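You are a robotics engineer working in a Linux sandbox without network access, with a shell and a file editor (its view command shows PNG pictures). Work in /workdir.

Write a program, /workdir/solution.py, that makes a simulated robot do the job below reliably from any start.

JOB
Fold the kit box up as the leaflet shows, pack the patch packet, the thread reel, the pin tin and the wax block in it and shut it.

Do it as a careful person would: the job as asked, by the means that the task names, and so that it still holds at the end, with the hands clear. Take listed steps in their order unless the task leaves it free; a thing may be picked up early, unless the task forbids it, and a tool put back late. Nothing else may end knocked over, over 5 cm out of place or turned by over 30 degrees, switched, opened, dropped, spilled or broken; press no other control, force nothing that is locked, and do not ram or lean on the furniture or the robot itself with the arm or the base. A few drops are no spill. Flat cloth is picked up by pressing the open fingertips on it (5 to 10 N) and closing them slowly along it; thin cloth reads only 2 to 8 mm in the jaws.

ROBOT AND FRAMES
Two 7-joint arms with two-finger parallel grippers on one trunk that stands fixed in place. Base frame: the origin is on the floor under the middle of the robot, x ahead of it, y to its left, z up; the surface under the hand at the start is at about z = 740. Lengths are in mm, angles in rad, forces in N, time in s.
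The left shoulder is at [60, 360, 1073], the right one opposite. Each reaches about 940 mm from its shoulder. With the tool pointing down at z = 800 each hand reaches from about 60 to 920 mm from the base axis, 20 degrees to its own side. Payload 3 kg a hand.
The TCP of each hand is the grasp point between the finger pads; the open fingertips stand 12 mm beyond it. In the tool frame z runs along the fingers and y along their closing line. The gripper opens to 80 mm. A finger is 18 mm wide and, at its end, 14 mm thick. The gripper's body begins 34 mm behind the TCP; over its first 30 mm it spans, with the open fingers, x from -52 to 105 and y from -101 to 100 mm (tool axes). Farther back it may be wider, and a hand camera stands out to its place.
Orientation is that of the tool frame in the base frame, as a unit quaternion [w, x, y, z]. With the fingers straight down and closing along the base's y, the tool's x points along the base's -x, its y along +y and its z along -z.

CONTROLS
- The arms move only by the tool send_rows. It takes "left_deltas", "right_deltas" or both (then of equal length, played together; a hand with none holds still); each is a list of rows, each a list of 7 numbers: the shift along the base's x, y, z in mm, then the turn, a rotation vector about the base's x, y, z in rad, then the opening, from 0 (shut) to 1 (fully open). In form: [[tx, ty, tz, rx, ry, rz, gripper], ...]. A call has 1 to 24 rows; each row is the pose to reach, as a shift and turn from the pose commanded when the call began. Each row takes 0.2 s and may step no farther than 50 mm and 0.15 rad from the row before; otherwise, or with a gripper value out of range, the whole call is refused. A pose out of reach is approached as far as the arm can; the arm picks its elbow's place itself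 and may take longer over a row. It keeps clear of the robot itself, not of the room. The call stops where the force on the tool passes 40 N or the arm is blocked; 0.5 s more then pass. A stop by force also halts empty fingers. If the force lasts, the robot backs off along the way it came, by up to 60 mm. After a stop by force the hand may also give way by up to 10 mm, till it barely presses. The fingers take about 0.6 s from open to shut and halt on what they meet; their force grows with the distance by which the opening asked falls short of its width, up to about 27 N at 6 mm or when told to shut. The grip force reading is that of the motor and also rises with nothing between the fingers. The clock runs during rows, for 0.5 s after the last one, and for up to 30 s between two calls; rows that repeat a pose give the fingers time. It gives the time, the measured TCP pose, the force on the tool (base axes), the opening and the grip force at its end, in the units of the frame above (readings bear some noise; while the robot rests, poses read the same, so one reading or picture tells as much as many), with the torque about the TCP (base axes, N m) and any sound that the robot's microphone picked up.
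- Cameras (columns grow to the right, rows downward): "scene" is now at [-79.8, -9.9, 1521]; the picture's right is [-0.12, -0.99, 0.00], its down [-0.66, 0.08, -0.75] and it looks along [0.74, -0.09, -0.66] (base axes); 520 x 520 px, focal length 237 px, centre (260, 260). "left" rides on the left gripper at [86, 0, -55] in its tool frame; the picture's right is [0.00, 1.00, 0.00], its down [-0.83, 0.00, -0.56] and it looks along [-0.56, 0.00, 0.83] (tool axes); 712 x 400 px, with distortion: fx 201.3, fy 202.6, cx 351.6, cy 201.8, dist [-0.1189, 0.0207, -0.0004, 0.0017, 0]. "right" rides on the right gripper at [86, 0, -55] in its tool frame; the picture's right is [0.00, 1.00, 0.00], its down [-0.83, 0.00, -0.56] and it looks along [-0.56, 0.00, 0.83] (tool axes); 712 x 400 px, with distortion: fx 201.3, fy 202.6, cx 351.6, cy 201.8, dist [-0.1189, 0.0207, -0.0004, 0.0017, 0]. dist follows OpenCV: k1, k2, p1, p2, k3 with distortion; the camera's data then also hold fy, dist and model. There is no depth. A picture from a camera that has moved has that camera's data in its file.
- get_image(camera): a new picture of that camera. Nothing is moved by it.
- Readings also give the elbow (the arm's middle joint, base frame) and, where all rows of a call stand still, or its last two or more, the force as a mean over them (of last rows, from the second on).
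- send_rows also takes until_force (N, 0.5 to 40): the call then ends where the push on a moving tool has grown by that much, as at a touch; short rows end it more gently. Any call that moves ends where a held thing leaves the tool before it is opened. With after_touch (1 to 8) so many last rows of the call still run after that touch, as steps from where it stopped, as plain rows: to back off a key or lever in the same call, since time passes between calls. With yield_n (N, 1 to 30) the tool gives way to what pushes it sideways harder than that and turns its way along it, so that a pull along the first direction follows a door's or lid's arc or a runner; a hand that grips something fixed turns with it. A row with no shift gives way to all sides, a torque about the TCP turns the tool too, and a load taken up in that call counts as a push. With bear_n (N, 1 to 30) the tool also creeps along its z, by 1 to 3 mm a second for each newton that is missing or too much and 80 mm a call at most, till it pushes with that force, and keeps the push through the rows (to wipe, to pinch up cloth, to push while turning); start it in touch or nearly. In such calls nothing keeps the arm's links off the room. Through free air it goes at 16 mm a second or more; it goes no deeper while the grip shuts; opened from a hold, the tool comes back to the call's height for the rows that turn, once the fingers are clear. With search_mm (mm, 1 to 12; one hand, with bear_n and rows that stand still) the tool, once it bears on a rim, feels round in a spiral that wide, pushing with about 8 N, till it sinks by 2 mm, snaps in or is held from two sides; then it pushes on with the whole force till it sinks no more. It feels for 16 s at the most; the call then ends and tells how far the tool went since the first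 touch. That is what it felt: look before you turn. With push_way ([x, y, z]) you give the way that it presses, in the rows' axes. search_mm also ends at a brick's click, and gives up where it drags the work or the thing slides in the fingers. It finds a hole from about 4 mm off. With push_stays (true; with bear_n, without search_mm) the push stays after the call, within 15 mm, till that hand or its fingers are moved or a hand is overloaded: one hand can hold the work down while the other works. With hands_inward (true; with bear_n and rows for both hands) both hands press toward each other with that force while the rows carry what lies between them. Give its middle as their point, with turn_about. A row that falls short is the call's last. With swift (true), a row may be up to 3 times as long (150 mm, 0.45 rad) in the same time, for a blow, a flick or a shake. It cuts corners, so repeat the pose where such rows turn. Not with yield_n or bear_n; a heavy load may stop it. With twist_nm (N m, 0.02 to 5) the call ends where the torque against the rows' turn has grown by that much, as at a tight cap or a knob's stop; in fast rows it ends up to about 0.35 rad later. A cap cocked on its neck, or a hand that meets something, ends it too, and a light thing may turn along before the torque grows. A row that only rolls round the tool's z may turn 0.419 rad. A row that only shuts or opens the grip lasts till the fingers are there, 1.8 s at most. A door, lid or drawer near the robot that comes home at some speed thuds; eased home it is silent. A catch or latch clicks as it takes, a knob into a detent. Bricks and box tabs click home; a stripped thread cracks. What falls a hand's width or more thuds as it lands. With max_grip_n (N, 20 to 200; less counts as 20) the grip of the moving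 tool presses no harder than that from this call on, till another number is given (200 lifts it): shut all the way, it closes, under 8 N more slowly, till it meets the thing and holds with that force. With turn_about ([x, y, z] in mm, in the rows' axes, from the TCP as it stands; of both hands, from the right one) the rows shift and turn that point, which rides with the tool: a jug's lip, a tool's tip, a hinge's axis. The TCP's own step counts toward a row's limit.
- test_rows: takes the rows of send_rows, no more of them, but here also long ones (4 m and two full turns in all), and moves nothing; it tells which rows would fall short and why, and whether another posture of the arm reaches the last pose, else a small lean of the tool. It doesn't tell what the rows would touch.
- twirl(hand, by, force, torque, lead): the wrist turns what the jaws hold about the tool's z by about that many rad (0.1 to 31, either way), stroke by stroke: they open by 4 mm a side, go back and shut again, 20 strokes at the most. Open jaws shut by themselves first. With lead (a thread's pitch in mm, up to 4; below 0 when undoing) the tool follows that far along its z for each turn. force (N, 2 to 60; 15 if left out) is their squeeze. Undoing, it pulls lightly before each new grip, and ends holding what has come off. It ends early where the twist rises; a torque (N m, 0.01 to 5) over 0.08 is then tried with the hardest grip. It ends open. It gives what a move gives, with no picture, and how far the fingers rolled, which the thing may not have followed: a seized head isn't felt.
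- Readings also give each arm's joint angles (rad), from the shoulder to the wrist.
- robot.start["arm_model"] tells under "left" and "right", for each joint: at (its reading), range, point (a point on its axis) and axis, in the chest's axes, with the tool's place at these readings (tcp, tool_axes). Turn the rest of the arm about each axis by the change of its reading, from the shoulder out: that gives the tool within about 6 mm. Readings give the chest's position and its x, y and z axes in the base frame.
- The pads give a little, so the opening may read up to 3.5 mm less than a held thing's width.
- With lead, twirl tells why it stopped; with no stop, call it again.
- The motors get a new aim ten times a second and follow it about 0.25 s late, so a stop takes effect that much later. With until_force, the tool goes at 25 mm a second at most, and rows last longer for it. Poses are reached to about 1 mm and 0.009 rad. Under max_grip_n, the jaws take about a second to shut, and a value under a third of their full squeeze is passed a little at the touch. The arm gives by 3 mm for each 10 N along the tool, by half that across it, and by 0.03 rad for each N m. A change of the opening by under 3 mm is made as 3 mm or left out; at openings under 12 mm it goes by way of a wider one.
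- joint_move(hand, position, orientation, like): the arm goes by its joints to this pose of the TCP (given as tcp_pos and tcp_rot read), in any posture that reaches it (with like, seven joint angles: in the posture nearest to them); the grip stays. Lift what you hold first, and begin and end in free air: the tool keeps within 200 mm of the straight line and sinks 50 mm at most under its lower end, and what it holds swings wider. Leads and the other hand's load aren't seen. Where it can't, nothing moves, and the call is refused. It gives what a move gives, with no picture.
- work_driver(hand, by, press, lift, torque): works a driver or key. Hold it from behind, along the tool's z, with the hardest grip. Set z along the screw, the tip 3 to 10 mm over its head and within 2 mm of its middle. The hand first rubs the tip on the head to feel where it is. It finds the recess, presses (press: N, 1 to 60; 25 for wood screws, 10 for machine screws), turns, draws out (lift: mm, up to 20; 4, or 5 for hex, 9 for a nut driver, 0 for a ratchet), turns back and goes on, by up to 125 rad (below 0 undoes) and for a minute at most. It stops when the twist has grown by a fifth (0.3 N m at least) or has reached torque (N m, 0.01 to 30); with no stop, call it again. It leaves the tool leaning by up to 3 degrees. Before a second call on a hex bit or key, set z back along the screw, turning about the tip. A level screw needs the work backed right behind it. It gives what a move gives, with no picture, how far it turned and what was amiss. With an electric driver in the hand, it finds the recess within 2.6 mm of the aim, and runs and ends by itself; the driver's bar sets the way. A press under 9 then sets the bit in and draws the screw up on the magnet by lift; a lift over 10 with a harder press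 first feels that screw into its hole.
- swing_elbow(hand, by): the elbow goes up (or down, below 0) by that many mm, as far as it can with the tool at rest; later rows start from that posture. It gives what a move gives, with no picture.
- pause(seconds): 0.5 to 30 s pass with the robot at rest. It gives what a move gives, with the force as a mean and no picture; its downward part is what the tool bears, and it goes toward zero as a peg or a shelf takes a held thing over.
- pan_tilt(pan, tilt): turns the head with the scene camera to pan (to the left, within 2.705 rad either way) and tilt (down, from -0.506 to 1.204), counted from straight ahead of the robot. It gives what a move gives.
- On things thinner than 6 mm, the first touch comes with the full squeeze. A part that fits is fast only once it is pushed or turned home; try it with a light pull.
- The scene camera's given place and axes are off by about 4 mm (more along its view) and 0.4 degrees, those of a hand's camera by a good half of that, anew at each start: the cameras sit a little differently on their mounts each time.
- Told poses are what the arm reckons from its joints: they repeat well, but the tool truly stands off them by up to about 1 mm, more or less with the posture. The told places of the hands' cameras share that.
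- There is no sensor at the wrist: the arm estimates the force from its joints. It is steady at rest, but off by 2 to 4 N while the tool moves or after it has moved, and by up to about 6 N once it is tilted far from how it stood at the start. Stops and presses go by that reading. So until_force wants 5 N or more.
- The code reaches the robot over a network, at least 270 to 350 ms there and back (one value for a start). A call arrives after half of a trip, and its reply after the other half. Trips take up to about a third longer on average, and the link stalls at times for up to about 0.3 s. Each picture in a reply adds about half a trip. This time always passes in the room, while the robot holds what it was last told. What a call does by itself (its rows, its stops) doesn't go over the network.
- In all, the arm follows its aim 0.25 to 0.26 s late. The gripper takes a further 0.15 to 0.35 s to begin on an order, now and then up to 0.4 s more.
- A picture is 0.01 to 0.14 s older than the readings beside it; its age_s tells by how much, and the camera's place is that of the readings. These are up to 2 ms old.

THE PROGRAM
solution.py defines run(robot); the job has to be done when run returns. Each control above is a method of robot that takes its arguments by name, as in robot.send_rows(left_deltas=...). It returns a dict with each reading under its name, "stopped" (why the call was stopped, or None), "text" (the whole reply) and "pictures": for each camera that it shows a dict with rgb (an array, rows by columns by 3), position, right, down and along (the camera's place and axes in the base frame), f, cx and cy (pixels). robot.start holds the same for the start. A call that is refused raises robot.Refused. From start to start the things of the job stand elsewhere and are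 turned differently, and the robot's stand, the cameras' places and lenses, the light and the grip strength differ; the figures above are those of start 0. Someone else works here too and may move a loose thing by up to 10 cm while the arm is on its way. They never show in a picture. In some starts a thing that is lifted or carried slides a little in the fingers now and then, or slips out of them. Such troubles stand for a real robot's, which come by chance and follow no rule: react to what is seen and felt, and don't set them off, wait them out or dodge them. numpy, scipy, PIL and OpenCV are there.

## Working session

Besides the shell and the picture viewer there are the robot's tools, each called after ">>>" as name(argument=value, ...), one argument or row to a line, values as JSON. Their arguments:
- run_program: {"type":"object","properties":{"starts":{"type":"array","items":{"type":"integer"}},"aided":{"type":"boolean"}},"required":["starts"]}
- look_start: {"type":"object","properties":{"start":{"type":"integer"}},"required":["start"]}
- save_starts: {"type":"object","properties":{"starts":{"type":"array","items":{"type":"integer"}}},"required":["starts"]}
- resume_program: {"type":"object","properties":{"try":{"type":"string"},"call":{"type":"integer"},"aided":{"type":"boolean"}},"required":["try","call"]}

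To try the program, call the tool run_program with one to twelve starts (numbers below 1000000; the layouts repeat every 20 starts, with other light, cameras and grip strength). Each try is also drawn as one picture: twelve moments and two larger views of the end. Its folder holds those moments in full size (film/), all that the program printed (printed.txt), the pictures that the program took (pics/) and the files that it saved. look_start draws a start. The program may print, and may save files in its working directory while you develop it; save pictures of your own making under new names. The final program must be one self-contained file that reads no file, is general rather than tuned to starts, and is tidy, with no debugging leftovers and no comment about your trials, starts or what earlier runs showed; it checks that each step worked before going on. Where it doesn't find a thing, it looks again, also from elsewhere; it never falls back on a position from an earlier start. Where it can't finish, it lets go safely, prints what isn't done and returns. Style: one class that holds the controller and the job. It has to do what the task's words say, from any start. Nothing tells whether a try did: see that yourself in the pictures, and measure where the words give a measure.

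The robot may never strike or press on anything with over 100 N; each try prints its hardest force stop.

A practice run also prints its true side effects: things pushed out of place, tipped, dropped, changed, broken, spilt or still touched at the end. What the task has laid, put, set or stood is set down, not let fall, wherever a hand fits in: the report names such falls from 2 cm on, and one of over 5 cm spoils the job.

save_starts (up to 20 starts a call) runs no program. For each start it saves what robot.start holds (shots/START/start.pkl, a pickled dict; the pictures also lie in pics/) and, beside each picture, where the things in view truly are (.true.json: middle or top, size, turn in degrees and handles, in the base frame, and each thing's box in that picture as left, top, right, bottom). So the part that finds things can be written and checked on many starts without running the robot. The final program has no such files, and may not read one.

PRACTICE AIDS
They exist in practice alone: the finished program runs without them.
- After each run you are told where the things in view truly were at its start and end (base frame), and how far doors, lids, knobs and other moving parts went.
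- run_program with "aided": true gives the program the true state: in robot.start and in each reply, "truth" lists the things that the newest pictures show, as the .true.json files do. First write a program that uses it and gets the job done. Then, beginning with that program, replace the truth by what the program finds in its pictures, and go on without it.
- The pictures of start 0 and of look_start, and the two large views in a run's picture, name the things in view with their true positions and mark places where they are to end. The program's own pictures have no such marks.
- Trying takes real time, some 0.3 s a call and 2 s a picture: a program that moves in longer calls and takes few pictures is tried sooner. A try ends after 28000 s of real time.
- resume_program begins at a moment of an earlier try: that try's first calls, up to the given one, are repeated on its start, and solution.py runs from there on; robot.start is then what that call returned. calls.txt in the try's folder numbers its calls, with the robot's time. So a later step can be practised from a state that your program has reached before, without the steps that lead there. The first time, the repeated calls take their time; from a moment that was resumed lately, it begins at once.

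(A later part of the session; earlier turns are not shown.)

```bash
cd /workdir && sed -n 440,860p main.py
```

```text
    def picture(self, camera):
        return self.robot.get_image(camera=camera)['pictures'][camera]

    def view(self, camera):
        """A new picture, undistorted, as maps of how well each pixel fits each colour (1 at best)."""
        picture = self.picture(camera)
        focal, size = (355, (780, 780)) if camera == 'scene' else (300, (1100, 620))
        given = np.array([[picture['f'], 0, picture['cx'] - 0.5],
                          [0, picture.get('fy', picture['f']), picture['cy'] - 0.5], [0, 0, 1]])
        lens = np.array([[focal, 0, size[0] / 2], [0, focal, size[1] / 2], [0, 0, 1]])
        maps = cv2.initUndistortRectifyMap(given, np.array(picture.get('dist', np.zeros(5)), float), None,
                                           lens, size, cv2.CV_32FC1)
        rgb = cv2.GaussianBlur(np.asarray(picture['rgb'], np.float32), (0, 0), 0.6)
        rgb = cv2.remap(rgb, *maps, cv2.INTER_LINEAR, borderValue=(-1e6,) * 3)
        view = self.mounted(dict(lens=lens, seen=(rgb[..., 0] >= 0).astype(np.uint8), told=(
            np.array(picture['position']), np.array([picture['right'], picture['down'], picture['along']]))),
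            self.mount[camera])
        view['seen'] &= 1 - self.outline(view, self.hands_in_view(camera), grow=4)
        r, g, b = np.log(np.maximum(rgb, 0) + 4).transpose(2, 0, 1)
        colour = np.dstack([r - g, g - b, g])
        if camera not in self.card_colour:
            self.card_colour[camera] = self.card_sample(view, colour)
        red, yellow, light = (colour - self.card_colour[camera].astype(np.float32)).transpose(2, 0, 1)
        table = np.minimum(1.7 - np.hypot(red + 0.12, yellow + 0.125) / 0.035, (light + 0.4) / 0.2)
        mat = np.minimum(1.7 - np.hypot(red + 0.235, yellow + 0.335) / 0.05, (0.2 - light) / 0.1)
        fits = {'card': (red + yellow + 0.12) / 0.1,
                'brown': np.minimum((red + 0.01) / 0.08, (0.25 - np.abs(yellow - red + 0.1)) / 0.08),
                'red': np.minimum((red - yellow - 0.35) / 0.25, (red - 0.1) / 0.1),
                'yellow': np.minimum((yellow - 0.27) / 0.2, (yellow - red - 0.15) / 0.15),
                'pale': np.minimum((-0.17 - yellow) / 0.05, (red + yellow + light / 4 + 0.43) / 0.1),
                'dark': (cv2.medianBlur(light, 5) + cv2.GaussianBlur(light, (0, 0), 6) - 2 * light - 0.3) / 0.3,
                'thread': np.min([(-0.3 - light) / 0.2, (red + 0.05) / 0.07, (red - yellow - 0.05) / 0.06,
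                                  (0.4 - red + yellow) / 0.1], axis=0),
                'metal': np.minimum((-0.34 - red - yellow) / 0.07, (red + yellow + light / 8 + 0.53) / 0.05),
                'cloth': (-0.42 - red) / 0.1,
                'bare': np.maximum(table, mat)}
        view.update({name: np.clip(fit, -4, 1) * view['seen'] for name, fit in fits.items()}, light=light)
        return view

    def mounted(self, view, error):
        """The view from a camera that sits off its told place by this shift and turn."""
        position, axes = view['told']
        return {**view, 'position': position + error[:3] @ axes, 'matrix': view['lens'] @ turn(error[3:]) @ axes}

    def hands_in_view(self, camera):
        solids = []
        for hand in (L, R):
            pose = self.measured(hand)
            parts = hand_solids(pose[6])
            if hand == camera:
                parts = [cuboid(-22, 22, -98, 98, -60, -34)] + parts[4:]
            solids += [edge_points(part, 12) @ tool_axes(pose).T + pose[:3] for part in parts]
        return solids

    def card_sample(self, view, colour):
        """The card's colour: read off the box, or before that is found, judged from the table's."""
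        if self.box is None:
            table = self.outline(view, [placed(cuboid(350, 900, -400, 300, 0, 0), (0, 0, 0))])
            samples = colour[table & view['seen'] > 0]
            warmth = samples[:, 0] + samples[:, 1]
            low, high = np.percentile(warmth, (5, 95))
            return np.median(samples[np.abs(warmth - 0.58 * high - 0.42 * low) < 0.08], axis=0) + (0.12, 0.125, -0.22)
        card = self.outline(view, self.box_solids()) & view['seen'] > 0
        if card.sum() < 500:
            raise RuntimeError('the box is not in view')
        return np.median(colour[card], axis=0)

    def project(self, view, points):
        """Pixels of base frame points, and whether they lie in front of the camera."""
        points = (points - view['position']) @ view['matrix'].T
        return points[..., :2] / np.maximum(points[..., 2:], 8), points[..., 2] > 8

    def outline(self, view, solids, grow=0):
        """Mask of the pixels that these convex solids cover."""
        mask = np.zeros(view['seen'].shape, np.uint8)
        for solid in solids:
            pixels, ahead = self.project(view, solid)
            if ahead.sum() > 2:
                cv2.fillConvexPoly(mask, cv2.convexHull(np.round(16 * pixels[ahead]).astype(np.int32)), 1, shift=4)
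        return cv2.dilate(mask, np.ones((2 * grow + 1,) * 2, np.uint8)) if grow else mask

    def rim(self, view, solids, outer=True):
        """Points on the rims of convex solids, as blends of their corners, with normals in the picture."""
        corners = np.vstack(solids)
        pixels, ahead = self.project(view, corners)
        blends, normals, first = [np.zeros((0, len(corners)))], [np.zeros((0, 2))], 0
        for solid in solids:
            own = np.arange(first, first + len(solid))
            first += len(solid)
            if not ahead[own].all():
                continue
            hull = own[cv2.convexHull(pixels[own].astype(np.float32), returnPoints=False)[:, 0]]
            for a, b in zip(hull, np.roll(hull, -1)):
                count, (du, dv) = int(np.linalg.norm(corners[a] - corners[b]) / 3.4), pixels[b] - pixels[a]
                if count and np.hypot(du, dv) > 2:
                    blend = np.zeros((count, len(corners)))
                    blend[:, a] = (np.arange(count) + 0.5) / count
                    blend[:, b] = 1 - blend[:, a]
                    blends.append(blend)
                    normals.append(np.tile(np.array([dv, -du]) / np.hypot(du, dv), (count, 1)))
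        blends, normals = np.vstack(blends), np.vstack(normals)
        if not len(blends):
            return blends, normals
        across = self.project(view, blends @ corners)[0][:, None] + normals[:, None] * [[-5], [0], [2.5], [5]]
        keep = sample(view['seen'], across).min(axis=1) > 0
        if outer:
            keep &= sample(self.outline(view, solids), across[:, 2:]).max(axis=1) == 0
        return blends[keep], normals[keep]

    def edges(self, image, pixels, normals, reach):
        """For each pixel, how far along its normal the image drops most, and by how much."""
        offsets = np.arange(-reach - 2, reach + 2.1, 0.5)
        lines = pixels[:, None] + normals[:, None] * offsets[:, None]
        profile = sum(sample(image, lines + k * normals[:, None, ::-1] * (1, -1)) for k in (-1.5, 0, 1.5)) / 3
        drop, offsets = profile[:, :-6] - profile[:, 6:], offsets[3:-3]
        best = np.clip((np.minimum(drop, 2 + drop / 10) * (1 - 0.4 * (offsets / reach) ** 2)).argmax(axis=1),
                       1, len(offsets) - 2)
        a, b, c = (drop[np.arange(len(best)), best + k] for k in (-1, 0, 1))
        return offsets[best] + np.clip((a - c) / np.minimum(a - 2 * b + c, -1e-6), -2, 2) / 4, b

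    def fit(self, model, values, spread, reach=14):
        """Adjust values till the model's rims lie on edges. The model gives (view, colour, solids) triples.

        Returns the values and the share of the rims that has an edge under it.
        """
        first = np.array(values, float)
        values, share = first.copy(), 0.0
        for reach in np.geomspace(reach, 3, 7):
            rows, misses, hits = [np.diag(1 / np.array(spread, float))], [(first - values) / spread], []
            nudged = [model(values + step) for step in 0.05 * np.eye(len(values))]
            for k, (view, colour, solids) in enumerate(model(values)):
                blends, normals = self.rim(view, solids)
                if not len(blends):
                    continue
                points = blends @ np.vstack(solids)
                pixels = self.project(view, points)[0]
                zoom = np.maximum(1, 230 / np.linalg.norm(points - view['position'], axis=1, keepdims=True))
                offsets, drops = self.edges(view[colour], pixels, normals * zoom, reach)
                slopes = [((self.project(parts[k][0], blends @ np.vstack(parts[k][2]))[0] - pixels)
                           * normals / zoom).sum(1) for parts in nudged]
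                weights = 0.5 * np.clip(drops, 0, 1) / np.sqrt(1 + (3 * offsets / reach) ** 2)
                rows.append(np.array(slopes).T / 0.05 * weights[:, None])
                misses.append(offsets * weights)
                hits += list((np.abs(offsets) < 2) & (drops > 0.5))
            values += np.linalg.lstsq(np.vstack(rows), np.concatenate(misses), rcond=None)[0]
            share = np.sum(hits) / max(len(hits), 16)
        return values, share

    def best_cover(self, view, solids, place, span):
        """The place, within this span of the given one, where the solids cover most card."""
        card = np.maximum(view['card'], -1)

        def cover(place):
            mask = self.outline(view, [placed(solid, place) for solid in solids])
            return cv2.mean(card, mask)[0] * cv2.countNonZero(mask)

        for steps in ((30, 30, 10), (10, 10, 3)):
            x, y, yaw = (step * np.arange(-(half // step), half // step + 1) for half, step in zip(span, steps))
            place = max(place + np.array(np.meshgrid(x, y, yaw)).reshape(3, -1).T, key=cover)
            span = (20, 20, 6)
        return place

    def top_view(self, view, colour, area, height, cell):
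        """A colour's map over the area (x0, x1, y0, y1) at this height; rows go along y."""
        x, y = np.meshgrid(np.arange(*area[:2], cell), np.arange(*area[2:], cell))
        pixels, ahead = self.project(view, np.dstack([x, y, np.full(x.shape, TABLE + height)]))
        return np.maximum(sample(view[colour], pixels), -1) * ahead

    def search(self, view, looks, area, yaws, cell):
        """The place in the area where a thing's top matches best, and how well (1 at best)."""
        corners = np.vstack(sum(looks.values(), []))
        maps = {colour: self.top_view(view, colour, area, corners[:, 2].max(), cell) for colour in looks}
        rim = round(10 / cell)
        half = int(np.hypot(corners[:, 0], corners[:, 1]).max() / cell) + rim + 1
        best = (None, -9)
        for yaw in yaws:
            matches = []
            for colour, solids in looks.items():
                inner = np.zeros((2 * half + 1,) * 2, np.uint8)
                for solid in solids:
                    pixels = np.round(placed(solid, (0, 0, yaw))[:, :2] / cell + half).astype(np.int32)
                    cv2.fillConvexPoly(inner, cv2.convexHull(pixels), 1)
                outer = cv2.dilate(inner, np.ones((2 * rim + 1,) * 2, np.uint8)) - inner
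                matches.append(cv2.filter2D(maps[colour], -1, (inner / inner.sum() - outer / outer.sum()) / 2,
                                            borderType=cv2.BORDER_CONSTANT))
            match = (np.min(matches, axis=0) + np.mean(matches, axis=0)) / 2
            row, column = np.unravel_index(match.argmax(), match.shape)
            if match.max() > best[1]:
                best = (np.array([area[0] + column * cell, area[2] + row * cell, yaw], float), match.max())
        return best

    # ---- Seeing the box ----

    def panels(self, **angles):
        """The panels in the box frame, folded as far as is known."""
        fold = {**self.fold, **angles}
        frames, solids = {}, []
        for name, (parent, point, axis, outline) in PANELS.items():
            rotation, shift = frames.get(parent, (np.eye(3), np.array([0, 0, MID])))
            if parent:
                bend, point = turn(np.array([*axis, 0]) * fold[name]), np.array([*point, 0])
                rotation, shift = rotation @ bend, shift + rotation @ (point - bend @ point)
            frames[name] = rotation, shift
            solids.append(prism(outline, -1.2, 1.2) @ rotation.T + shift)
        return solids

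    def box_solids(self, place=None, **angles):
        return [placed(panel, self.box if place is None else place) for panel in self.panels(**angles)]

    def fit_box(self, view, place, least=0.58, reach=20):
        """Fit the box's place, with some play in its raised panels; tells whether that share of its rims fits."""
        raised = [name for name in PANELS if self.fold[name]]

        def model(values):
            return [(view, 'card', self.box_solids(values[:3], **dict(zip(raised, values[3:]))))]

        values, share = self.fit(model, [*place, *map(self.fold.get, raised)], [10, 10, 4] + [0.8] * len(raised), reach)
        if share > least:
            self.box = values[:3]
        return share > least

    def find_box_in(self, view):
        """Find the box anew; unless it is clearly where it was, search round about."""
        if not self.fit_box(view, self.box, 0.8):
            found = self.best_cover(view, self.panels(), self.box, (120, 120, 30))
            if not (self.fit_box(view, found, 0.8) or self.fit_box(view, self.box) or self.fit_box(view, found)):
                raise RuntimeError('the box is not seen clearly')
        return view

    def look(self, hand):
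        """Find the box with a hand's camera, if need be from higher up."""
        view = self.view(hand)
        try:
            return self.find_box_in(view)
        except RuntimeError:
            pose = self.aim[hand]
            self.move({hand: [self.changed(pose, rise=90)]})
            view = self.view(hand)
            self.fly(hand, [pose])
            return self.find_box_in(view)

    def angle(self, view, panel, low, high):
        """The angle within these bounds at which the panel's edges show best and have card inside them."""
        still = self.box_solids(**{panel: low - 1})

        def showing(angle):
            total = 0.0
            for solid, before in zip(self.box_solids(**{panel: angle}), still):
                blends, normals = self.rim(view, [solid], outer=False) if np.any(solid != before) else ([], [])
                if len(blends):
                    across = self.project(view, blends @ solid)[0][:, None] + normals[:, None] * [[-4], [-1.5], [1.5]]
                    face, inner, outer = sample(view['card'], across).T
                    light = np.clip(np.diff(sample(view['light'], across))[:, 1] / 0.2, -1, 1)
                    edge = np.unique(normals, axis=0, return_inverse=True)[1].ravel()
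                    total += np.sum(np.clip(inner - outer, 0, 1) - (face < 0)) + np.abs(np.bincount(edge, light)).sum()
            return total

        best = max(np.arange(low, high + 1.0), key=showing)
        self.fold[panel] = max((best - 0.5, best, best + 0.5), key=showing)
        return self.fold[panel]

    def check(self, camera, panel, scan, good):
        """Look whether a panel has come to stand at a good angle."""
        view = self.view(camera)
        self.angle(view, panel, *scan)
        self.fit_box(view, self.box)
        angle = self.angle(view, panel, *scan)
        if not good[0] <= angle <= good[1]:
            raise RuntimeError(f'the {panel} stands at {angle:.0f} degrees')

    def find_box(self):
        """Find the flat box with the head's camera."""
        for hand in (L, R):
            self.rest(hand)
        self.box = None
        self.card_colour.clear()
        view = self.view('scene')
        place, _ = self.search(view, {'card': self.panels()}, (200, 1000, -640, 400), range(0, 360, 4), 6)
        if not self.fit_box(view, place, reach=8):
            self.robot.pan_tilt(pan=float(np.arctan2(place[1], place[0])), tilt=0.9)
            raise RuntimeError('the box is not seen')

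    def calibrate(self, hand):
        """Find how a hand's camera sits on its mount, from views of the box from three sides."""
        self.rest(OTHER[hand])
        shoulder = np.array(SHOULDER[hand][:2])
        reach = self.box[:2] - shoulder
        spot = shoulder + reach * min(1, 660 / np.linalg.norm(reach))
        views = []
        for azimuth in self.wrist_middle(hand, spot) + np.sign(WRIST_MIDDLE[hand]) * np.array([-90, 0, 90]):
            self.travel(hand, self.at(hand, 0, 0, 150, azimuth, place=(*spot, 0)))
            views.append(self.view(hand))
        panels = self.panels()

        def model(values):
            solids = [placed(panel, values[6:]) for panel in panels]
            return [(self.mounted(view, values[:6]), 'card', solids) for view in views]

        values, share = self.fit(model, [*self.mount[hand], *self.box], (4, 4, 4, 0.4, 0.4, 0.4, 20, 20, 5), 24)
        if share < 0.68:
            self.find_box()
            raise RuntimeError('the views of the box do not agree')
        self.mount[hand], self.box = values[:6], values[6:]

    # ---- Seeing the things ----

    def without(self, view, solids, colours, value=-1):
        """The view with these solids painted over in the colours' maps."""
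        hidden = self.outline(view, solids, grow=2) > 0
        return {**view, **{colour: np.where(hidden, np.float32(value), view[colour]) for colour in colours}}

    def leaflet_solids(self):
        return [] if self.leaflet is None else [placed(LEAFLET_STAND, self.leaflet)]

    def find_leaflet(self, views):
        views = [self.without(view, self.box_solids(), ['card'], 0) for view in views]
        place = self.best_cover(views[-1], LEAFLET_FIGURES, np.array([820, -200, 0]), (120, 270, 0))
        place, share = self.fit(lambda place: [(view, 'card', [placed(figure, place) for figure in LEAFLET_FIGURES])
                                               for view in views], place, (10, 10, 2), 9)
        self.leaflet = place if share > 0.35 else None

    def fit_thing(self, view, lie, place):
        height = self.ground(place)
        return self.fit(lambda place: [(view, colour, [placed(solid, place, height) for solid in solids])
                                       for colour, solids in lie.looks.items()], place, (8, 8, 15), 9)

    def seat(self, view, name, grip):
        """How far towards the camera a thing sits in the upright left hand's jaws, and whether it sits level."""
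        pose = self.measured(L)
        tip = pose[:3] + tool_axes(pose) @ TIP

        def model(values):
            place = (*(tip[:2] + values[0] * way(pose[3])), pose[3] - grip.azimuth)
            return [(view, colour, [placed(solid, place, tip[2] - TABLE - grip.gap + values[1]) for solid in solids])
                    for colour, solids in self.lie[name].looks.items()]

        values, share = self.fit(model, (0, 0), (12, 1), 24)
        return values[0], share > 0.23

    def sighting(self, views, name, lie, area):
        """How surely a thing that lies so is seen within the area (0 if it is not), and where."""
        fallen = lie is not THINGS[name][0]
        others = [placed(self.lie[other].solid, place) for other, place in self.but(name).items()
                  if fallen or self.lie[other].looks.keys() & lie.looks.keys()]
        found = []
        for view in views:
            view = self.without(view, others + self.leaflet_solids(), lie.looks)
            place, match = self.search(view, lie.looks, area, range(0, lie.symmetry, 12), 3)
            if (match > 0.43 and self.on_table(place)) if fallen else match > 0.36:
                found.append((place, match, view))
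        if not found:
            return 0, None
        place, match, view = max(found, key=lambda result: result[1])
        place, share = max((self.fit_thing(view, lie, place + (0, 0, yaw)) for yaw in (0, -20, 20)),
                           key=lambda result: result[1])
        return (match + share - 0.2 * fallen) * (share > 0.4), place

    def find_thing(self, views, name, area):
        """Look for a thing within the area; notes its place and lie, and tells whether it was seen."""
        lies = THINGS[name] if name in self.upset else [self.lie[name]]
        sure, place, lie = max(((*self.sighting(views, name, lie, area), lie) for lie in lies),
                               key=lambda result: result[0])
        if sure:
            self.things[name], self.lie[name] = place, lie
        return bool(sure)

    def room(self, points):
        """How far the bare table goes on round all these points."""
        return sample(self.bare, (points[None, :, :2] - BENCH[::2]) / 5).min()

    def on_table(self, place):
        return self.room(place[None]) > 10 or np.hypot(*(place - self.box)[:2]) < 220

    def in_box(self, place):
        return bool(np.all(np.abs(local((*place[:2], 0), self.box)[:2]) < (80, 70)))

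    def ground(self, place):
        return 2 * MID if self.in_box(place) else 0

    def survey(self, names):
        """Find the leaflet, the room on the table and these things with the left hand's camera."""
        self.rest(R)
        views, missing = [], list(names)
        for name in names:
            self.things.pop(name, None)
        for place in ((470, 170, 180), (640, 170, 180), (560, -20, 160), (560, 330, 200), (560, 120, 90)):
            self.rise(L, 160)
            self.fly(L, [self.at(L, 0, 0, 290, 0, place=place)])
            views.append(self.view(L))
            if len(views) >= 2:
                if self.leaflet is None:
                    self.find_leaflet(views)
                self.map_table(views)
                missing = [name for name in missing if not self.find_thing(views, name, BENCH)]
                if not missing:
                    return
        self.upset.update(missing)
        raise RuntimeError(f'the {missing[0]} is not seen')

    def map_table(self, views):
        """Note where the table is bare and where cloth lies on it."""
        bare, cloth = (np.max([cv2.medianBlur(self.top_view(view, colour, BENCH, height, 5), 5) for view in views], 0)
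                       for colour, height in (('bare', 0), ('cloth', 30)))
        bare = cv2.morphologyEx((bare > 0).astype(np.uint8), cv2.MORPH_CLOSE, np.ones((15, 15), np.uint8))
        self.bare = 5 * cv2.distanceTransform(np.pad(bare[1:-1, 1:-1], 1), cv2.DIST_L2, 3)
        rows, columns = np.nonzero(cv2.morphologyEx((cloth > 0).astype(np.uint8), cv2.MORPH_OPEN,
                                                    np.ones((8, 8), np.uint8))[::2, ::2])
        self.clutter = np.array([(BENCH[0] + 10 * x, BENCH[2] + 10 * y, TABLE + z)
                                 for y, x in zip(rows, columns) for z in (20, 60)]).reshape(-1, 3)

    # ---- Handling the things ----

    def obstacles(self, name, things, leaflet=True):
        """Points on all that the hand must keep off when it handles this thing."""
        solids = self.box_solids() + [placed(self.lie[other].solid, place)
                                      for other, place in things.items() if other != name]
        points = [edge_points(solid) for solid in solids] + [self.clutter]
        for wedge in self.leaflet_solids() if leaflet else []:
            points += [edge_points(wedge, 8), np.linspace(np.linspace(wedge[0], wedge[3], 25),
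                                                          np.linspace(wedge[4], wedge[7], 25), 30).reshape(-1, 3)]
```

```bash
cd /workdir && sed -n 860,1260p main.py
```

```text
                                                          np.linspace(wedge[4], wedge[7], 25), 30).reshape(-1, 3)]
        points = np.vstack(points)
        return points[points[:, 2] > TABLE + MID]

    def clearance(self, pose, points):
        """How near the gripper at this pose comes to the points; 25 counts as far."""
        points = (points[np.linalg.norm(points[:, :2] - pose[:2], axis=1) < 260] - pose[:3]) @ tool_axes(pose)
        gaps = [np.linalg.norm(np.maximum(np.maximum(solid.min(0) - points, points - solid.max(0)), 0), axis=1)
                for solid in hand_solids(pose[6])]
        return np.min(gaps, initial=25)

    def gripping(self, place, grip, height=0, opening=None):
        """The left hand's pose for a grip on a thing at this place and height."""
        pad = height + grip.gap + (TIP[2] - PAD[2]) * cos(grip.lean) + abs(TIP_CORNER[0] * sin(grip.lean))
        return self.at(L, *grip.shift * way(grip.azimuth), pad, grip.azimuth,
                       grip.width + 2 * grip.play if opening is None else opening,
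                       grip.lean * way(grip.azimuth), PAD, place)

    def choose_grip(self, name, upright, things=None, margin=0):
        """The best grip on a thing, or None. An upright one, across its narrow way, fits into the box."""
        things = things or self.things
        place, points, grips = things[name], self.obstacles(name, things), self.lie[name].grips
        gaps = (IN_BOX,) if self.in_box(place) else (2,) if upright else (2, 7)
        best = (-np.inf, None)
        for (azimuth, width, off), lean, play, side, gap in itertools.product(
                grips, (0,) if upright else (0, -15, 15, -28, 28, -38, -46), (9, 4), (0, 1), gaps):
            grip = Grip(azimuth, width, lean, play, side * off * int(np.sign(lean)), gap)
            pose = self.gripping(place, grip, self.ground(place))
            if ((side and not grip.shift) or (upright and width > grips[0][1])
                    or not self.reaches(L, pose, (WRIST_FAR + 10 if upright else WRIST_FARTHEST) - margin)):
                continue
            merit = (play - abs(lean) / 4 - 3 * side - width / 10 - 2 * gap - max(0, self.stretch(L, pose) - WRIST_FAR)
                     - abs(pose[3] - self.wrist_middle(L, pose)) / 40)
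            if merit + 25 > best[0]:
                room = self.clearance(pose, points)
                if room > 2 + margin and merit + room > best[0]:
                    best = (merit + room, grip)
        return best[1]

    def pick(self, name, upright):
        """Take a thing with the left hand and lift it a little; returns the grip and the seat in it."""
        for _ in range(4):
            before, lie = self.things[name], self.lie[name]
            grip = self.choose_grip(name, upright)
            if grip is None:
                raise RuntimeError(f'the hand finds no room at the {name}')
            self.rise(L, 130)
            over = self.gripping(before, grip, 90)
            self.fly(L, [self.changed(over, rise=max(0, self.aim[L][2] - over[2]) / 2), over])
            if not self.find_thing([self.view(L)], name, around(before, 190)):
                self.survey([name])
            place = self.things[name]
            period = self.lie[name].symmetry
            place[2] = before[2] + (place[2] - before[2] + period / 2) % period - period / 2
            if np.abs(place - before).max() > 12 or self.lie[name] is not lie:
                continue
            self.fly(L, [self.gripping(place, grip, 40 if self.in_box(place) else 33)], 25)
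            near, share = self.fit_thing(self.view(L), lie, place)
            if share > 0.4 and np.abs(near - place)[:2].max() < 5:
                break
        else:
            raise RuntimeError(f'the {name} does not lie still')
        self.move({L: [self.gripping(place, grip, self.ground(place))]}, 5, until_force=10)
        if self.reply['stopped']:
            raise RuntimeError(f'the fingers meet something at the {name}')
        self.gripped[L] = name
        self.upset.add(name)
        self.set_jaws(L, 0, max_grip_n=20)
        self.check_grip(grip)
        seat = self.seat(self.view(L), name, grip)[0] if upright else None
        self.move({L: [self.gripping(place, grip, CARRY, 0)]}, 5)
        self.check_grip(grip)
        return grip, seat

    def check_grip(self, grip):
        if not -6 < self.reply['left_width'] - grip.width < 4:
            raise RuntimeError(f'the {self.gripped[L]} is not in the fingers')

    def lower(self, place, grip, floor=0):
        """Lower the held thing till it stands; returns how far above the floor that is."""
        self.check_grip(grip)
        self.move({L: [self.gripping(place, grip, floor, 0)]}, 4, until_force=8)
        self.check_grip(grip)
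        return self.aim[L][2] - self.gripping(place, grip, floor)[2]

    def release(self, place, grip):
        self.things[self.gripped[L]] = np.array(place, float)
        self.upset.remove(self.gripped[L])
        self.set_jaws(L, grip.width + 6)
        self.gripped[L] = None
        self.move({L: [self.changed(self.aim[L], rise=55)]}, 12)

    def carry(self, name, grip, place):
        """Carry the held thing to over a place, on a straight or bowed way where it can stay low."""
        start, points = self.things[name], self.obstacles(name, self.things, leaflet=False)
        everything = self.obstacles(name, self.things)
        radius = max(np.hypot(*self.lie[name].solid[:, :2].T).max(), grip.width / 2 + 26) + 20
        shift, shares = place[:2] - start[:2], np.linspace(0, 1, 21)[:, None]
        across = way(np.degrees(np.arctan2(shift[0], -shift[1]))) * sin(180 * shares)
        routes = []
        for bow in (0, -50, 50, -100, 100, -150, 150):
            poses = np.linspace(self.gripping(start, grip, 0, 0), self.gripping(place, grip, 0, 0), len(shares))
            poses[:, :2] += bow * across
            near = np.linalg.norm(points[:, None, :2] - (start[:2] + shares * shift + bow * across), axis=2) < radius
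            heights = maximum_filter1d(np.max(near * (points[:, 2:] - TABLE), axis=0), 3) + CARRY
            poses[:, 2] += heights
            if not bow or all(self.reaches(L, pose) and self.clearance(pose, everything) > 12 for pose in poses[2:-2]):
                routes.append((heights.mean() + abs(bow) / 25, poses))
        self.move({L: list(min(routes, key=lambda route: route[0])[1])}, 25, 5)
        self.check_grip(grip)

    def in_the_way(self, points, margin=14):
        """Whether any of these points lies where the box or the fingers at work on it will go."""
        blank = (-138, 138, -191, 328)
        zones = [(between(self.box, FRONT_STATION, share), blank) for share in np.linspace(0, 1, 14)]
        zones += [(self.box, (0, 185, -65, 65)), (FRONT_STATION, (-195, 195, -150, 65)),
                  (FRONT_STATION, (-5, 40, -285, 0)), (BACK_STATION, (-130, 130, -130, 390))]
        for place, (x0, x1, y0, y1) in zones:
            x, y, _ = local(points, place).T
            if np.any((x > x0 - margin) & (x < x1 + margin) & (y > y0 - margin) & (y < y1 + margin)):
                return True
        return False

    def parking(self, name, grip):
        """A place near by for the thing, out of the way and easy to take it from."""
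        start, points = self.things[name], self.obstacles(name, self.things)
        rim = edge_points(self.lie[name].solid, 15)
        spots = [(x, y) for x in range(380, 781, 20) for y in range(0, 481, 20)]
        spots.sort(key=lambda spot: np.hypot(*(spot - start[:2])))
        free = [other for other in self.unpacked() if other != name and self.choose_grip(other, False, self.but(name))]
        for room, others in ((30, free), (12, free), (12, [])):
            for spot in spots:
                for yaw in start[2] + np.array([0, 30, -30, 60, -60, 90, -90]):
                    place = np.array([*spot, yaw])
                    outline = placed(rim, place)
                    pose, things = self.gripping(place, grip), {**self.things, name: place}
                    if (self.room(outline) > room and not self.in_the_way(outline, 24)
                            and np.linalg.norm(points[:, None, :2] - outline[::3, :2], axis=2).min() > room + 10
                            and self.reaches(L, pose) and self.clearance(pose, points) > room / 2
                            and self.choose_grip(name, True, things, 6)
                            and all(self.choose_grip(other, False, things) for other in others)):
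                        return place
        raise RuntimeError(f'there is no room to put the {name} aside')

    def but(self, name):
        return {other: place for other, place in self.things.items() if other != name}

    def unpacked(self):
        return [name for name in THINGS if name not in self.things or not self.in_box(self.things[name])]

    def put_aside(self, name):
        """Move a thing to a better place; first its neighbour, if that keeps the hand from it."""
        for other in self.unpacked():
            if (other != name and not self.choose_grip(name, False)
                    and self.choose_grip(name, False, self.but(other)) and self.choose_grip(other, False)):
                self.put_aside(other)
        grip, _ = self.pick(name, upright=False)
        place = self.parking(name, grip)
        self.carry(name, grip, place)
        self.lower(place, grip)
        self.release(place, grip)

    def clear_table(self):
        """Put aside what lies in the way of the folding."""
        for _ in range(4):
            self.survey(THINGS)
            names = [name for name, place in self.things.items()
                     if self.in_the_way(placed(edge_points(self.lie[name].solid), place))]
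            if not names:
                return
            for name in names:
                self.put_aside(name)
        raise RuntimeError(f'the {names[0]} stays in the way')

    def stow(self, name, grip, seat):
        """Carry the held thing over the front wall and set it down in its slot."""
        x, y, last_y = SLOTS[name]

        def slot(y):
            return np.array([*placed((x, y, 0), self.box)[:2], self.box[2] + 270 - grip.azimuth])

        def over(y, height=OVER_WALL):
            return self.gripping(slot(y), grip, height, 0)

        def take_back(y, trouble):
            back = [] if y == BEFORE_BOX else [over(y, OVER_WALL + 50), over(BEFORE_BOX, OVER_WALL + 50)]
            self.move({L: back + [self.gripping(self.things[name], grip, OVER_WALL, 0)]}, 25, 5)
            raise RuntimeError(f'the {name} {trouble}')

        width = self.reply['left_width']
        self.carry(name, grip, slot(BEFORE_BOX))
        for halt in (BEFORE_BOX, min(y, 0)):
            self.fly(L, [over(halt)], 25)
            self.check_grip(grip)
            view = self.view(L)
            now, level = self.seat(view, name, grip)
            slid = now - seat
            if not level or abs(slid) > 15 or self.reply['left_width'] < width - 2.5:
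                take_back(halt, 'has slid in the fingers')
        held = placed(self.lie[name].solid, slot(halt - slid), OVER_WALL)
        try:
            self.find_box_in({**view, 'seen': view['seen'] & (1 - self.outline(view, [held], grow=12))})
        except RuntimeError:
            take_back(halt, 'is not seen over the box')
        y += slid
        self.fly(L, [over(y)], 25)
        floor = max(2 * MID, IN_BOX - grip.gap)
        height = self.lower(slot(y), grip, floor)
        for _ in range(2):
            if height > 9:      # it stands on a wall or on its neighbour
                y += -5 * np.sign(y - slid) if height > 32 else -3
                self.move({L: [self.changed(self.aim[L], rise=6), over(y, floor + height + 6)]}, 4)
                height = self.lower(slot(y), grip, floor)
        if height > 32:
            take_back(y, 'does not go in')
        self.move({L: [over(last_y + slid, floor + height + 0.5)]}, 4, until_force=8)
        self.release(slot(last_y), grip)

    def pack(self, name):
        """Put a thing into its slot; one that lies in the box is moved only if it is off its slot and can be had."""
        self.rest(R)
        self.rise(L, 160)
        self.fly(L, [self.at(L, 0, -120, 290, 0)])
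        self.look(L)
        self.survey([other for other in THINGS if other == name or other in self.unpacked()])
        place, grip = self.things[name], self.choose_grip(name, True, margin=2)
        off = np.abs(local((*place[:2], 0), self.box)[:2] - SLOTS[name][::2]).max()
        if self.in_box(place) and (off < 12 or not grip):
            return
        if not grip:
            self.put_aside(name)
        self.stow(name, *self.pick(name, upright=True))
        self.travel(L, self.at(L, 0, 0, 150, 270, 80))
        if not (self.find_thing([self.look(L)], name, around(self.box, 130)) and self.in_box(self.things[name])):
            raise RuntimeError(f'the {name} is not seen in the box')

    # ---- Ways to fold ----

    def lift_edge(self, hand, panel, spot, azimuth, last=54):
        """Break a flat panel's crease in: bear on its cut edge with a finger's back and swing it up."""
        out, crease, length = EDGES[panel]
        other = OTHER[hand]
        pinning = self.aim[other].copy()
        against = np.array([*(turn([0, 0, self.box[2]])[:2, :2] @ out), 0, 0, 0, 0, 0])
        corner = (0, -FINGER * out @ way(azimuth - 90), TIP[2])

        def edge(angle, bite, z=0):
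            rise = length * sin(angle)
            return self.at(hand, *(out * (crease + length * cos(angle) - bite) + spot), z + rise,
                           azimuth, 0, out * min(12, 1.3 * rise), corner)

        # A first stroke leaves the edge a little up, where the finger gets a surer hold of it.
        swing = [(0, bite) for bite in np.arange(-4.5, 3.1, 1.5)] + [
            (1, 5), (2, 8), (3.5, 10), (6, 12), (9, 12), (13, 12), (18, 12), (24, 12), (30, 12), (36, 11),
            (42, 10), (48, 8), (54, 6), (60, 4)]
        self.travel(hand, edge(0, -12, 90), edge(0, -12, 14))
        self.move({hand: [edge(0, -8, 6)]}, 10)
        self.move({hand: [edge(0, -6, z) for z in (4, 2.5, 1.6, 1, 0.5, 0, -0.5, -1, -1.4)]})
        skim = np.clip(self.measured(hand)[2] - TIP[2] - TABLE, -1, 1) + SKIM
        for top in (30, last):
            self.move({hand: [edge(0, -6, skim)] * 2}, 1.5)
            stroke = [(angle, bite) for angle, bite in swing if angle <= top]
            shares = [max(0, bite - 3) / 2 for _, bite in stroke]
            self.move({hand: [edge(angle, bite - share, skim) for (angle, bite), share in zip(stroke, shares)],
                       other: [pinning + against * share for share in shares]}, turn_step=8.4)
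            self.move({hand: [edge(top, 0), edge(top, -5), edge(0, -10, length * sin(top))], other: [pinning]}, 12)
        self.travel(hand, self.at(hand, *(out * (crease + length + 25) + spot), 130, azimuth))
        self.check(hand, panel, (0, 60), (LIFTED, 60))

    def push_over(self, hand, panel, spot, azimuth, top, seconds=0, lean=(0, 0), face=FINGER):
        """Fold a raised panel far past upright, since it springs back by nearly half."""
        out, crease, length = EDGES[panel]
        radius = length - 8.5

        def finger(distance, z, share=0):
            return self.at(hand, *(out * (crease + distance + face) + spot), z, azimuth, 0, np.multiply(lean, share))

        def pushing(angle, off=0):
            share = np.clip(angle / 60 - 1, 0, 1)
            if angle <= 90:
                return finger(length * cos(angle) + MID * sin(angle) + off,
                              max(5, MID + length * sin(angle) - 9.5), share)
            return finger(radius * cos(angle) + MID * sin(angle), MID + radius * sin(angle) - MID * cos(angle), share)

        first = np.clip(self.fold[panel] - 14, 15, 75)
        self.travel(hand, self.changed(pushing(first, 12), 90), self.changed(pushing(first, 12), rise=9))
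        slow = 12 if top > 150 else 3
        self.move({hand: [pushing(first, 7)] + [pushing(angle) for angle in np.arange(top - 18, first, -7)[::-1]]
                   + [pushing(angle) for angle in np.linspace(top - 16, top, slow)]}, 8)
        if seconds:
            self.robot.pause(seconds=seconds)
        self.move({hand: [pushing(angle) for angle in np.arange(top, 90, -10)]
                   + [finger(25, radius), finger(45, radius), finger(45, 90)]}, 14)
        self.travel(hand, finger(45, 130))

    def slide_box(self, hand, x, y, azimuth, station, play):
        """Slide the box to a station by an upright panel that the hand has pinched."""
        start, first = self.box, self.aim[hand][3]
        poses = []
        for share in np.linspace(0, 1, 12):
            place = between(start, station, share)
            poses.append(self.at(hand, x, y, 23, azimuth, place=place))
            poses[-1][3] = first + place[2] - start[2]
        self.move({hand: poses}, 15, 4)
        self.box = np.array(station, float)
        self.set_jaws(hand, play)
        self.gripped[hand] = None
        self.rise(hand, 130)
        self.look(hand)
        if np.abs(self.box - station)[:2].max() > 30 or abs(wrap(self.box[2] - station[2])) > 8:
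            raise RuntimeError('the box has not come along')

    def swing_ear(self, side, end, top):
        """Fold a side's ear at the front (-1) or back (1) end with the flank of the left fingers."""
        s = SIGN[side]
        flip = 90 - 90 * s + 90 * (end + 1)

        def flank(angle, z=17, off=0):
            along, outward = np.array([-s * sin(angle), end * cos(angle)]), np.array([s * cos(angle), end * sin(angle)])
            held = np.clip(angle, -25, 140)
            half = 9 * cos(angle - held) + FINGER * abs(sin(angle - held))
            pose = self.at(L, *((s * 88, end * EAR_Y) + 44 * along + (MID + half + off) * outward), z,
                           flip + s * end * 60)
            pose[3] += s * end * (held - 60)
            return pose

        first = np.clip(self.fold[f'{side} {"front" if end < 0 else "back"} ear'], -45, 60)
        self.travel(L, flank(first, HOVER, 20))
        self.move({L: [flank(first, off=20)]}, 25)
        self.move({L: [flank(first, off=6)] + [flank(angle) for angle in np.arange(top, first, -7)[::-1]]}, 7)
        self.move({L: [flank(angle) for angle in np.linspace(top, 78, 11)]
                   + [flank(78, off=10), flank(78, 85, 10)]}, 25)

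    def nudge_side(self, side):
        """Push a side back upright; folding its ear has drawn it out."""
        s = SIGN[side]

        def beside(gap, z):
            return self.at(L, s * (88 + FINGER + gap), -50, z, 90 - 180 * s)

        self.fly(L, [beside(25, 85), beside(25, 36), beside(10, 36)], 25)
        self.move({L: [beside(-2.5, 36)] * 2}, 2)
        self.move({L: [beside(15, 36), beside(15, HOVER)]}, 25)

    def lock_tabs(self, x):
        """Bring the inner wall's tabs over their slots with the left jaws and press them home with the palm."""
        def astride(y, z, opening):
            return self.at(L, x, y, z, 0, opening)

        def press(opening, *depths):
            self.set_jaws(L, opening)
            for depth in depths:
                z = self.measured(L)[2] - TIP[2] - TABLE - depth
                self.move({L: [astride(-EAR_Y - depth / 4, z, opening)] * 2}, 2, until_force=40)
            self.move({L: [astride(-EAR_Y, 13, opening)]}, 4)

        self.move({L: [astride(y, 13, opening) for y, opening in np.linspace((-71, 28), (-EAR_Y, 13), 5)]})
        # Shut jaws draw the tabs in but hold the wall fast; eased to about its thickness, they only guide it.
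        for play in (-0.7, -0.1, -1.6, -1, -2.4, -0.4, -3.2, -1.3, -2, -2.8):
            if self.clicks < 2:
                self.set_jaws(L, 0, max_grip_n=200)
                press(FRONT_THICKNESS + play, 12, 14, 15.5)
                press(14, 10, 14)
        self.set_jaws(L, 40)
        self.travel(L, astride(-60, 150, 80))
        if not self.clicks:
            raise RuntimeError('the tabs have not clicked in')

    def lid_pose(self, wall, lid, bite=1, distance=38):
        """The right hand behind the lid at these two angles, its tip so far from the lid's crease."""
        crease, length = (FLOOR_Y, MID) + WALL * way(wall), LID + MID
        lean = np.clip(172 - wall - lid, -3, 45)
        if wall + lid + lean < 90:
            y, z = crease + (length - bite) * way(wall + lid) - (length - distance) * way(90 - lean)
        else:
            y, z = crease + distance * way(wall + lid) + (MID - bite) * way(wall + lid - 90)
        return self.at(R, 0, y, z, 90, 0, (0, lean), TIP_CORNER)

    def press_front(self):
        """Hold the tray down by its front wall, with the left hand leaning out of the lid's way."""
        self.travel(R, self.at(R, 0, 400, 200, 90, 0, (0, 20)))
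        self.travel(L, self.at(L, 0, -40 - self.fold['lid'], 200, 270, 80))
        self.look(L)
        self.pin(L, 0, -81, 270, 0, (0, -43), z=55, force=14)

    def lid_path(self):
        """The right hand's poses from behind the leaning lid to where it holds the back wall upright."""
        walls = np.arange(90, np.clip(self.fold['back wall'] - 15, 15, 70) - 1, -5)[::-1]
        if self.fold['lid']:
            return [self.lid_pose(wall, self.fold['lid']) for wall in walls]
        return [self.lid_pose(wall, 0, 0, 130 - 2 * max(0, wall - 70)) for wall in walls]

    def stand_lid(self):
        self.travel(R, self.at(R, 0, 330, 170, 90, 0, (0, 30)), self.at(R, 0, 330, 60, 90, 0, (0, 45), TIP_CORNER))
        self.move({R: self.lid_path()}, 20)
        self.move({R: [self.lid_pose(90, self.fold['lid'] + 2)]}, 10)

    # ---- The steps ----

    def turn_box(self):
        """Raise the right side and slide the box by it to where both arms reach it."""
```

```bash
cd /workdir && sed -n 1260,1511p main.py
```

```text
        """Raise the right side and slide the box by it to where both arms reach it."""
        right_works = (self.box[2] % 360 > 172 and self.reaches(L, self.at(L, -20, -105, 3, 180))
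                       and self.reaches(R, self.at(R, 165, 55, 0, 90)))
        hand, end = (R, 1) if right_works else (L, -1)
        if self.fold['right side'] < LIFTED:
            self.set_up(hand, (165, 45 * end, 90 * end), -25, -45 * end, 180)
            self.lift_edge(hand, 'right side', (0, 45 * end), 90 * end)
        self.set_up(hand, (165, 55 * end, 90 * end), -20, -105 * end, 180, 80)
        self.push_over(hand, 'right side', (0, 55 * end), 90 * end, 100)
        self.check(hand, 'right side', (0, 90), (30, 90))

        def astride(share, z=22):
            return self.at(hand, SIDE_X + 16 * share, 55 * end, z, 90 * end, 80 * share)

        self.fly(hand, [astride(1, 90), astride(1)], 25)
        self.gripped[hand] = 'right side'
        # The pin eases before the jaws meet, so that the two arms do not strain against each other.
        other = OTHER[hand]
        eased = self.changed(self.aim[other], self.measured(other)[2] - TIP[2] - TABLE, rise=-2.5)
        self.move({hand: [astride(share) for share in (*np.linspace(1, 0.18, 14), 0)],
                   other: [self.aim[other]] * 12 + list(np.linspace(self.aim[other], eased, 3))})
        if not 0.5 < self.set_jaws(hand, 0) < 6:
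            raise RuntimeError('the right side is not in the fingers')
        self.rest(other)
        self.slide_box(hand, SIDE_X, 55 * end, 90 * end, FRONT_STATION, 80)
        self.rest(hand)

    def fold_side(self, side):
        panel, s = side + ' side', SIGN[side]
        if self.fold[panel] < LIFTED:
            self.set_up(L, (165 * s, -45, 270), -25 * s, 45, 0)
            self.lift_edge(L, panel, (0, -45), 270)
        self.set_up(L, (145 * s, -55, 270), 0, 105, 0, 80)
        again = self.fold[panel] > 70
        self.push_over(L, panel, (0, -55), 270, 170 if again else 164, 25 if again else 15, (0, -6))
        self.fold.update({side + ' front ear': -36, side + ' back ear': -36})
        self.check(L, panel, (0, 120), (88, 104))

    def fold_ear(self, side, end):
        panel = f'{side} {"front" if end < 0 else "back"} ear'
        if end < 0:
            self.set_up(L, (60 * SIGN[side], -90, 270), 0, 165, 0, 80)
        else:
            self.set_up(L, (60 * SIGN[side], 40, 270), 0, 305, 90, 80, (0, 8))
        self.swing_ear(side, end, (162 if end < 0 else 165) + (6 if self.fold[panel] > 60 else 0))
        if end < 0:
            self.nudge_side(side)
        self.travel(L, self.at(L, 40 * SIGN[side], -40 if end < 0 else 90, 130, 270))
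        self.fold[side + ' side'] = 90
        self.check(L, panel, (-50, 120), (74, 100))

    def fold_front(self):
        """Raise the front wall and roll its top and inner wall over the ears till the tabs click in."""
        x = 18
        self.set_up(L, (x, -220, 0), -55, 95, 180, 80)
        if self.fold['inner wall'] < LIFTED:
            self.lift_edge(L, 'inner wall', (x, 0), 0, last=60)

        def rolling(wall, roll):
            total = wall + roll
            top = (-FLOOR_Y, MID) + WALL * way(180 - wall) + 6.7 * way(180 - wall - 0.55 * roll)
            reach = 48.2 if total <= 90 else 38.2 if total <= 180 else np.interp(total, (180, 240), (24.2, 41))
            y, z = top + reach * way(180 - total) + MID * way(270 - total)
            y, z = y - (FINGER if total <= 180 else 0), max(5, z - 10) if total <= 90 else z
            opening = 42 if total < 180 else y + 86.1
            return self.at(L, x, y - opening / 2, z, 0, opening)

        def astride(y, z, opening):
            return self.at(L, x, y, z, 0, opening)

        def righting(wall, opening, lean, rise=0):
            y, z = (-FLOOR_Y, MID + rise) + 40 * way(180 - wall) + 4.5 * way(270 - wall)
            return self.at(L, x, y, z, 0, opening, (0, -lean), (0, opening / 2, TIP[2]))

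        stages = [(0, 10), (0, 30), (10, 45), (40, 50), (65, 52), (85, 55), (91, 70), (91, 89), (90, 110),
                  (90, 130), (90, 150)]
        if self.fold['front wall'] < 30:
            self.travel(L, astride(-235, 90, 42), astride(-235, 14, 42))
            self.move({L: [astride(-230, 5, 42), rolling(*stages[0])]}, 4)
        else:
            # A wall that has sprung back is stood up with the outer finger first.
            stages = stages[8:]
            self.travel(L, righting(25, 80, 28, 90), righting(25, 80, 28))
            self.move({L: [righting(wall, 80, 28) for wall in range(30, 94, 7)]
                       + [righting(93, opening, 28) for opening in (70, 60, 50, 42, 42)]}, 5)
            self.move({L: [rolling(*stages[0])]}, 3, 3)
        self.fold.update({'front wall': 52, 'wall top': 25, 'inner wall': 77})
        for a, b in zip(stages, stages[1:]):
            self.move({L: [rolling(*angles) for angles in np.linspace(a, b, 5)[1:]]}, 5)
        self.rise(R)
        self.lock_tabs(x)
        self.fold.update({'wall top': 87, 'inner wall': 93, 'left front ear': 90, 'right front ear': 90})
        self.check(L, 'front wall', (0, 110), (82, 98))

    def draw_box_on(self):
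        """Slide the box by its front wall to where both arms reach its lid."""
        self.rest(R)
        self.travel(L, self.at(L, 0, -EAR_Y, 130, 0, 40))
        self.look(L)
        self.fly(L, [self.at(L, 0, -EAR_Y, z, 0, 40) for z in (80, 22)], 20)
        self.gripped[L] = 'front wall'
        if not 5 < self.set_jaws(L, 0) < 14:
            raise RuntimeError('the front wall is not in the fingers')
        self.slide_box(L, 0, -EAR_Y, 0, BACK_STATION, 40)

    def fold_wing(self, side):
        panel, s = side + ' lid wing', SIGN[side]
        if self.fold[panel] < LIFTED:
            self.set_up(L, (151 * s, 200, 270), -30 * s, 288, 90 + 90 * s, 0, (-12 if s > 0 else 4, 0))
            self.lift_edge(L, panel, (0, 200), 270)
        self.set_up(L, (140 * s, 202, 270), 0, 308, 90, 80, (0, 10))
        self.push_over(L, panel, (0, 202), 270, 172, 12 if self.fold[panel] > 70 else 0, (0, -10))
        self.check(L, panel, (0, 130), (88, 115))

    def fold_flap(self):
        """Crease the flap to short of square, so that it will spring against the inner wall and hold."""
        spot, pin = (-30, 355, 180), (20, 165, 270, 0, (0, -15))
        if self.fold['lid flap'] < LIFTED:
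            self.set_up(R, spot, *pin)
            self.lift_edge(R, 'lid flap', (-30, 0), 180)
        self.set_up(R, spot, *pin)
        top = 142 + (2 * (72 - self.fold['lid flap']) if self.fold['lid flap'] > 55 else 0)
        self.push_over(R, 'lid flap', (0, 0), 90, top, 0, (0, 10), face=9)
        self.stand_by(L, self.aim[L])
        self.travel(R, self.at(R, 40, 250, 130, 180, 80))
        self.check(R, 'lid flap', (0, 110), (60, 100))

    def fold_back_wall(self):
        """Raise the lid by its left wing, then stand the back wall upright; it stays leaning back."""
        def on_wing(angle, opening=0, off=0):
            y, z = (FLOOR_Y, MID) + 140 * way(angle) + 21 * way(angle + 90) + off * way(angle + 52)
            return self.at(R, -LID_X, y, z, 90, opening, (0, 38 - angle))

        self.rise(L)
        self.press_front()
        if self.fold['back wall'] < 15:
            self.fly(R, [on_wing(0, 30, 110), on_wing(0, 30, 40)])
            self.move({R: [on_wing(0, 30)]}, 10)
            self.gripped[R] = 'left lid wing'
            if not 0.5 < self.set_jaws(R, 0) < 6:
                raise RuntimeError('the wing is not in the fingers')
            self.move({R: [on_wing(angle) for angle in np.linspace(3, 60, 16)]}, 12)
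            self.move({R: [on_wing(angle) for angle in np.linspace(55, 28, 6)]}, 20)
            self.set_jaws(R, 30)
            self.gripped[R] = None
            self.move({R: [on_wing(28, 30, 90)]}, 20)
            self.fold['back wall'] = 27
        self.stand_lid()
        self.robot.pause(seconds=10)
        self.move({R: self.lid_path()[::-1] + [self.at(R, 0, 330, 60, 90, 0, (0, 45), TIP_CORNER)]}, 20)
        self.travel(R, self.at(R, 0, 400, 200, 90, 0, (0, 20)))
        self.travel(L, self.at(L, -110, 40, 170, 270))
        self.check(L, 'back wall', (0, 90), (30, 90))

    def shut(self):
        """Swing the lid down, tuck its flap in behind the inner wall and press it home."""
        def tucking(y, z):
            return self.at(L, 0, y, max(z, 66), 270, 0, (0, -28), TIP_CORNER)

        def on_flap(lid, flap, off=0):
            crease = (FLOOR_Y, MID + WALL) + LID * way(90 + lid)
            return tucking(*(crease + 29 * way(90 + lid + flap) + (MID + off) * way(lid + flap)))

        self.press_front()
        self.stand_lid()
        lids = np.linspace(self.fold['lid'] + 5, 56, 11)
        self.fold.update({'back wall': 52, 'lid': 42})      # how it springs back if it is let go
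        self.move({R: [self.lid_pose(90, lid) for lid in lids]}, 4)
        self.pins[L] = False
        self.move({L: [self.at(L, 0, y, 62, 270, 0, (0, -43)) for y in (-84, -135)] + [on_flap(56, 50, 25)]}, 6)
        self.move({L: [on_flap(56, flap) for flap in range(50, 116, 5)]}, 4)
        angles = np.linspace((56, 115), (79, 108), 18)
        self.move({L: [on_flap(lid, flap) for lid, flap in angles],
                   R: [self.lid_pose(90, lid, 1.5) for lid, _ in angles]}, 8)
        if np.linalg.norm(self.force(L)) > 14:
            raise RuntimeError('the flap is caught on the front wall')
        self.move({R: [self.lid_pose(90, 80, 2.5)]})
        self.move({L: [tucking(-80, 70), tucking(-110, 77), tucking(-140, 110)]}, 5)
        self.move({R: [self.lid_pose(90, lid, bite) for lid, bite in ((85, 3), (90, 3), (92, 5))]}, 1.5)
        self.robot.pause(seconds=10)
        self.move({R: [self.lid_pose(90, 92, bite) for bite in (-3, -20)]}, 2)
        self.rest(R)
        self.robot.pause(seconds=5)
        self.travel(L, self.at(L, 0, -90, 200, 270, 80))
        view = self.view(L)
        if sum(self.find_thing([view], name, around(self.box, 130)) for name in THINGS) > 1:
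            raise RuntimeError('the lid has sprung open')
        self.fold.update({'back wall': 89, 'lid flap': 87})
        self.travel(L, self.at(L, -20, -30, 150, 180, 80), self.at(L, -20, -30, 100, 180, 80))
        self.check(L, 'lid', (0, 96), (85, 100))

    # ---- The job ----

    def let_go(self):
        """Set down or release what the hands hold, and lift them clear."""
        for hand in (L, R):
            if self.gripped[hand] in THINGS and self.set_jaws(hand, 0) > 10:
                self.move({hand: [self.changed(self.aim[hand], 2)]}, 4, until_force=8)
            if self.gripped[hand] or 4 < self.reply[hand + '_width'] < 45:
                self.set_jaws(hand, min(80, self.reply[hand + '_width'] + (8 if self.gripped[hand] in THINGS else 30)))
                self.gripped[hand] = None
            self.move({hand: [self.changed(self.aim[hand], rise=20)]}, 4, until_force=25)
            self.pins[hand] = False
            self.rise(hand, 130)

    def attempt(self, step, *arguments, tries=5):
        """Do a step; where it goes wrong, let go and begin it anew. Tells whether it got done."""
        troubles = (RuntimeError, ValueError, cv2.error, self.robot.Refused)
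        for _ in range(tries):
            try:
                self.unwind()
                step(*arguments)
                return True
            except troubles as trouble:
                print(f'{step.__name__} {" ".join(map(str, arguments))}: {trouble}')
                try:
                    self.let_go()
                except troubles as trouble:
                    print(f'letting go: {trouble}')
        return False

    def steps(self):
        return [
            ('find the box', self.find_box),
            ('set up the right camera', self.calibrate, R),
            ('set up the left camera', self.calibrate, L),
            ('clear the table', self.clear_table),
            ('turn the box', self.turn_box),
            *((f'fold the {side} side', self.fold_side, side) for side in (L, R)),
            *((f'fold the {side} front ear', self.fold_ear, side, -1) for side in (L, R)),
            ('fold the front wall', self.fold_front),
            ('clear the way on', self.clear_table),
            ('draw the box on', self.draw_box_on),
            *((f'fold the {side} back ear', self.fold_ear, side, 1) for side in (R, L)),
            *((f'fold the {side} wing', self.fold_wing, side) for side in (L, R)),
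            ('fold the flap', self.fold_flap),
            ('fold the back wall', self.fold_back_wall),
            *((f'pack the {name}', self.pack, name) for name in THINGS),
            ('shut the lid', self.shut)]

    def run(self):
        steps = self.steps()
        while steps and self.attempt(*steps[0][1:]):
            steps.pop(0)
        for hand in (R, L):
            self.attempt(self.rest, hand, tries=2)
        print('Not done: ' + ', '.join(step[0] for step in steps) if steps else 'The box is packed and shut.')


def run(robot):
    KitBoxJob(robot).run()
```

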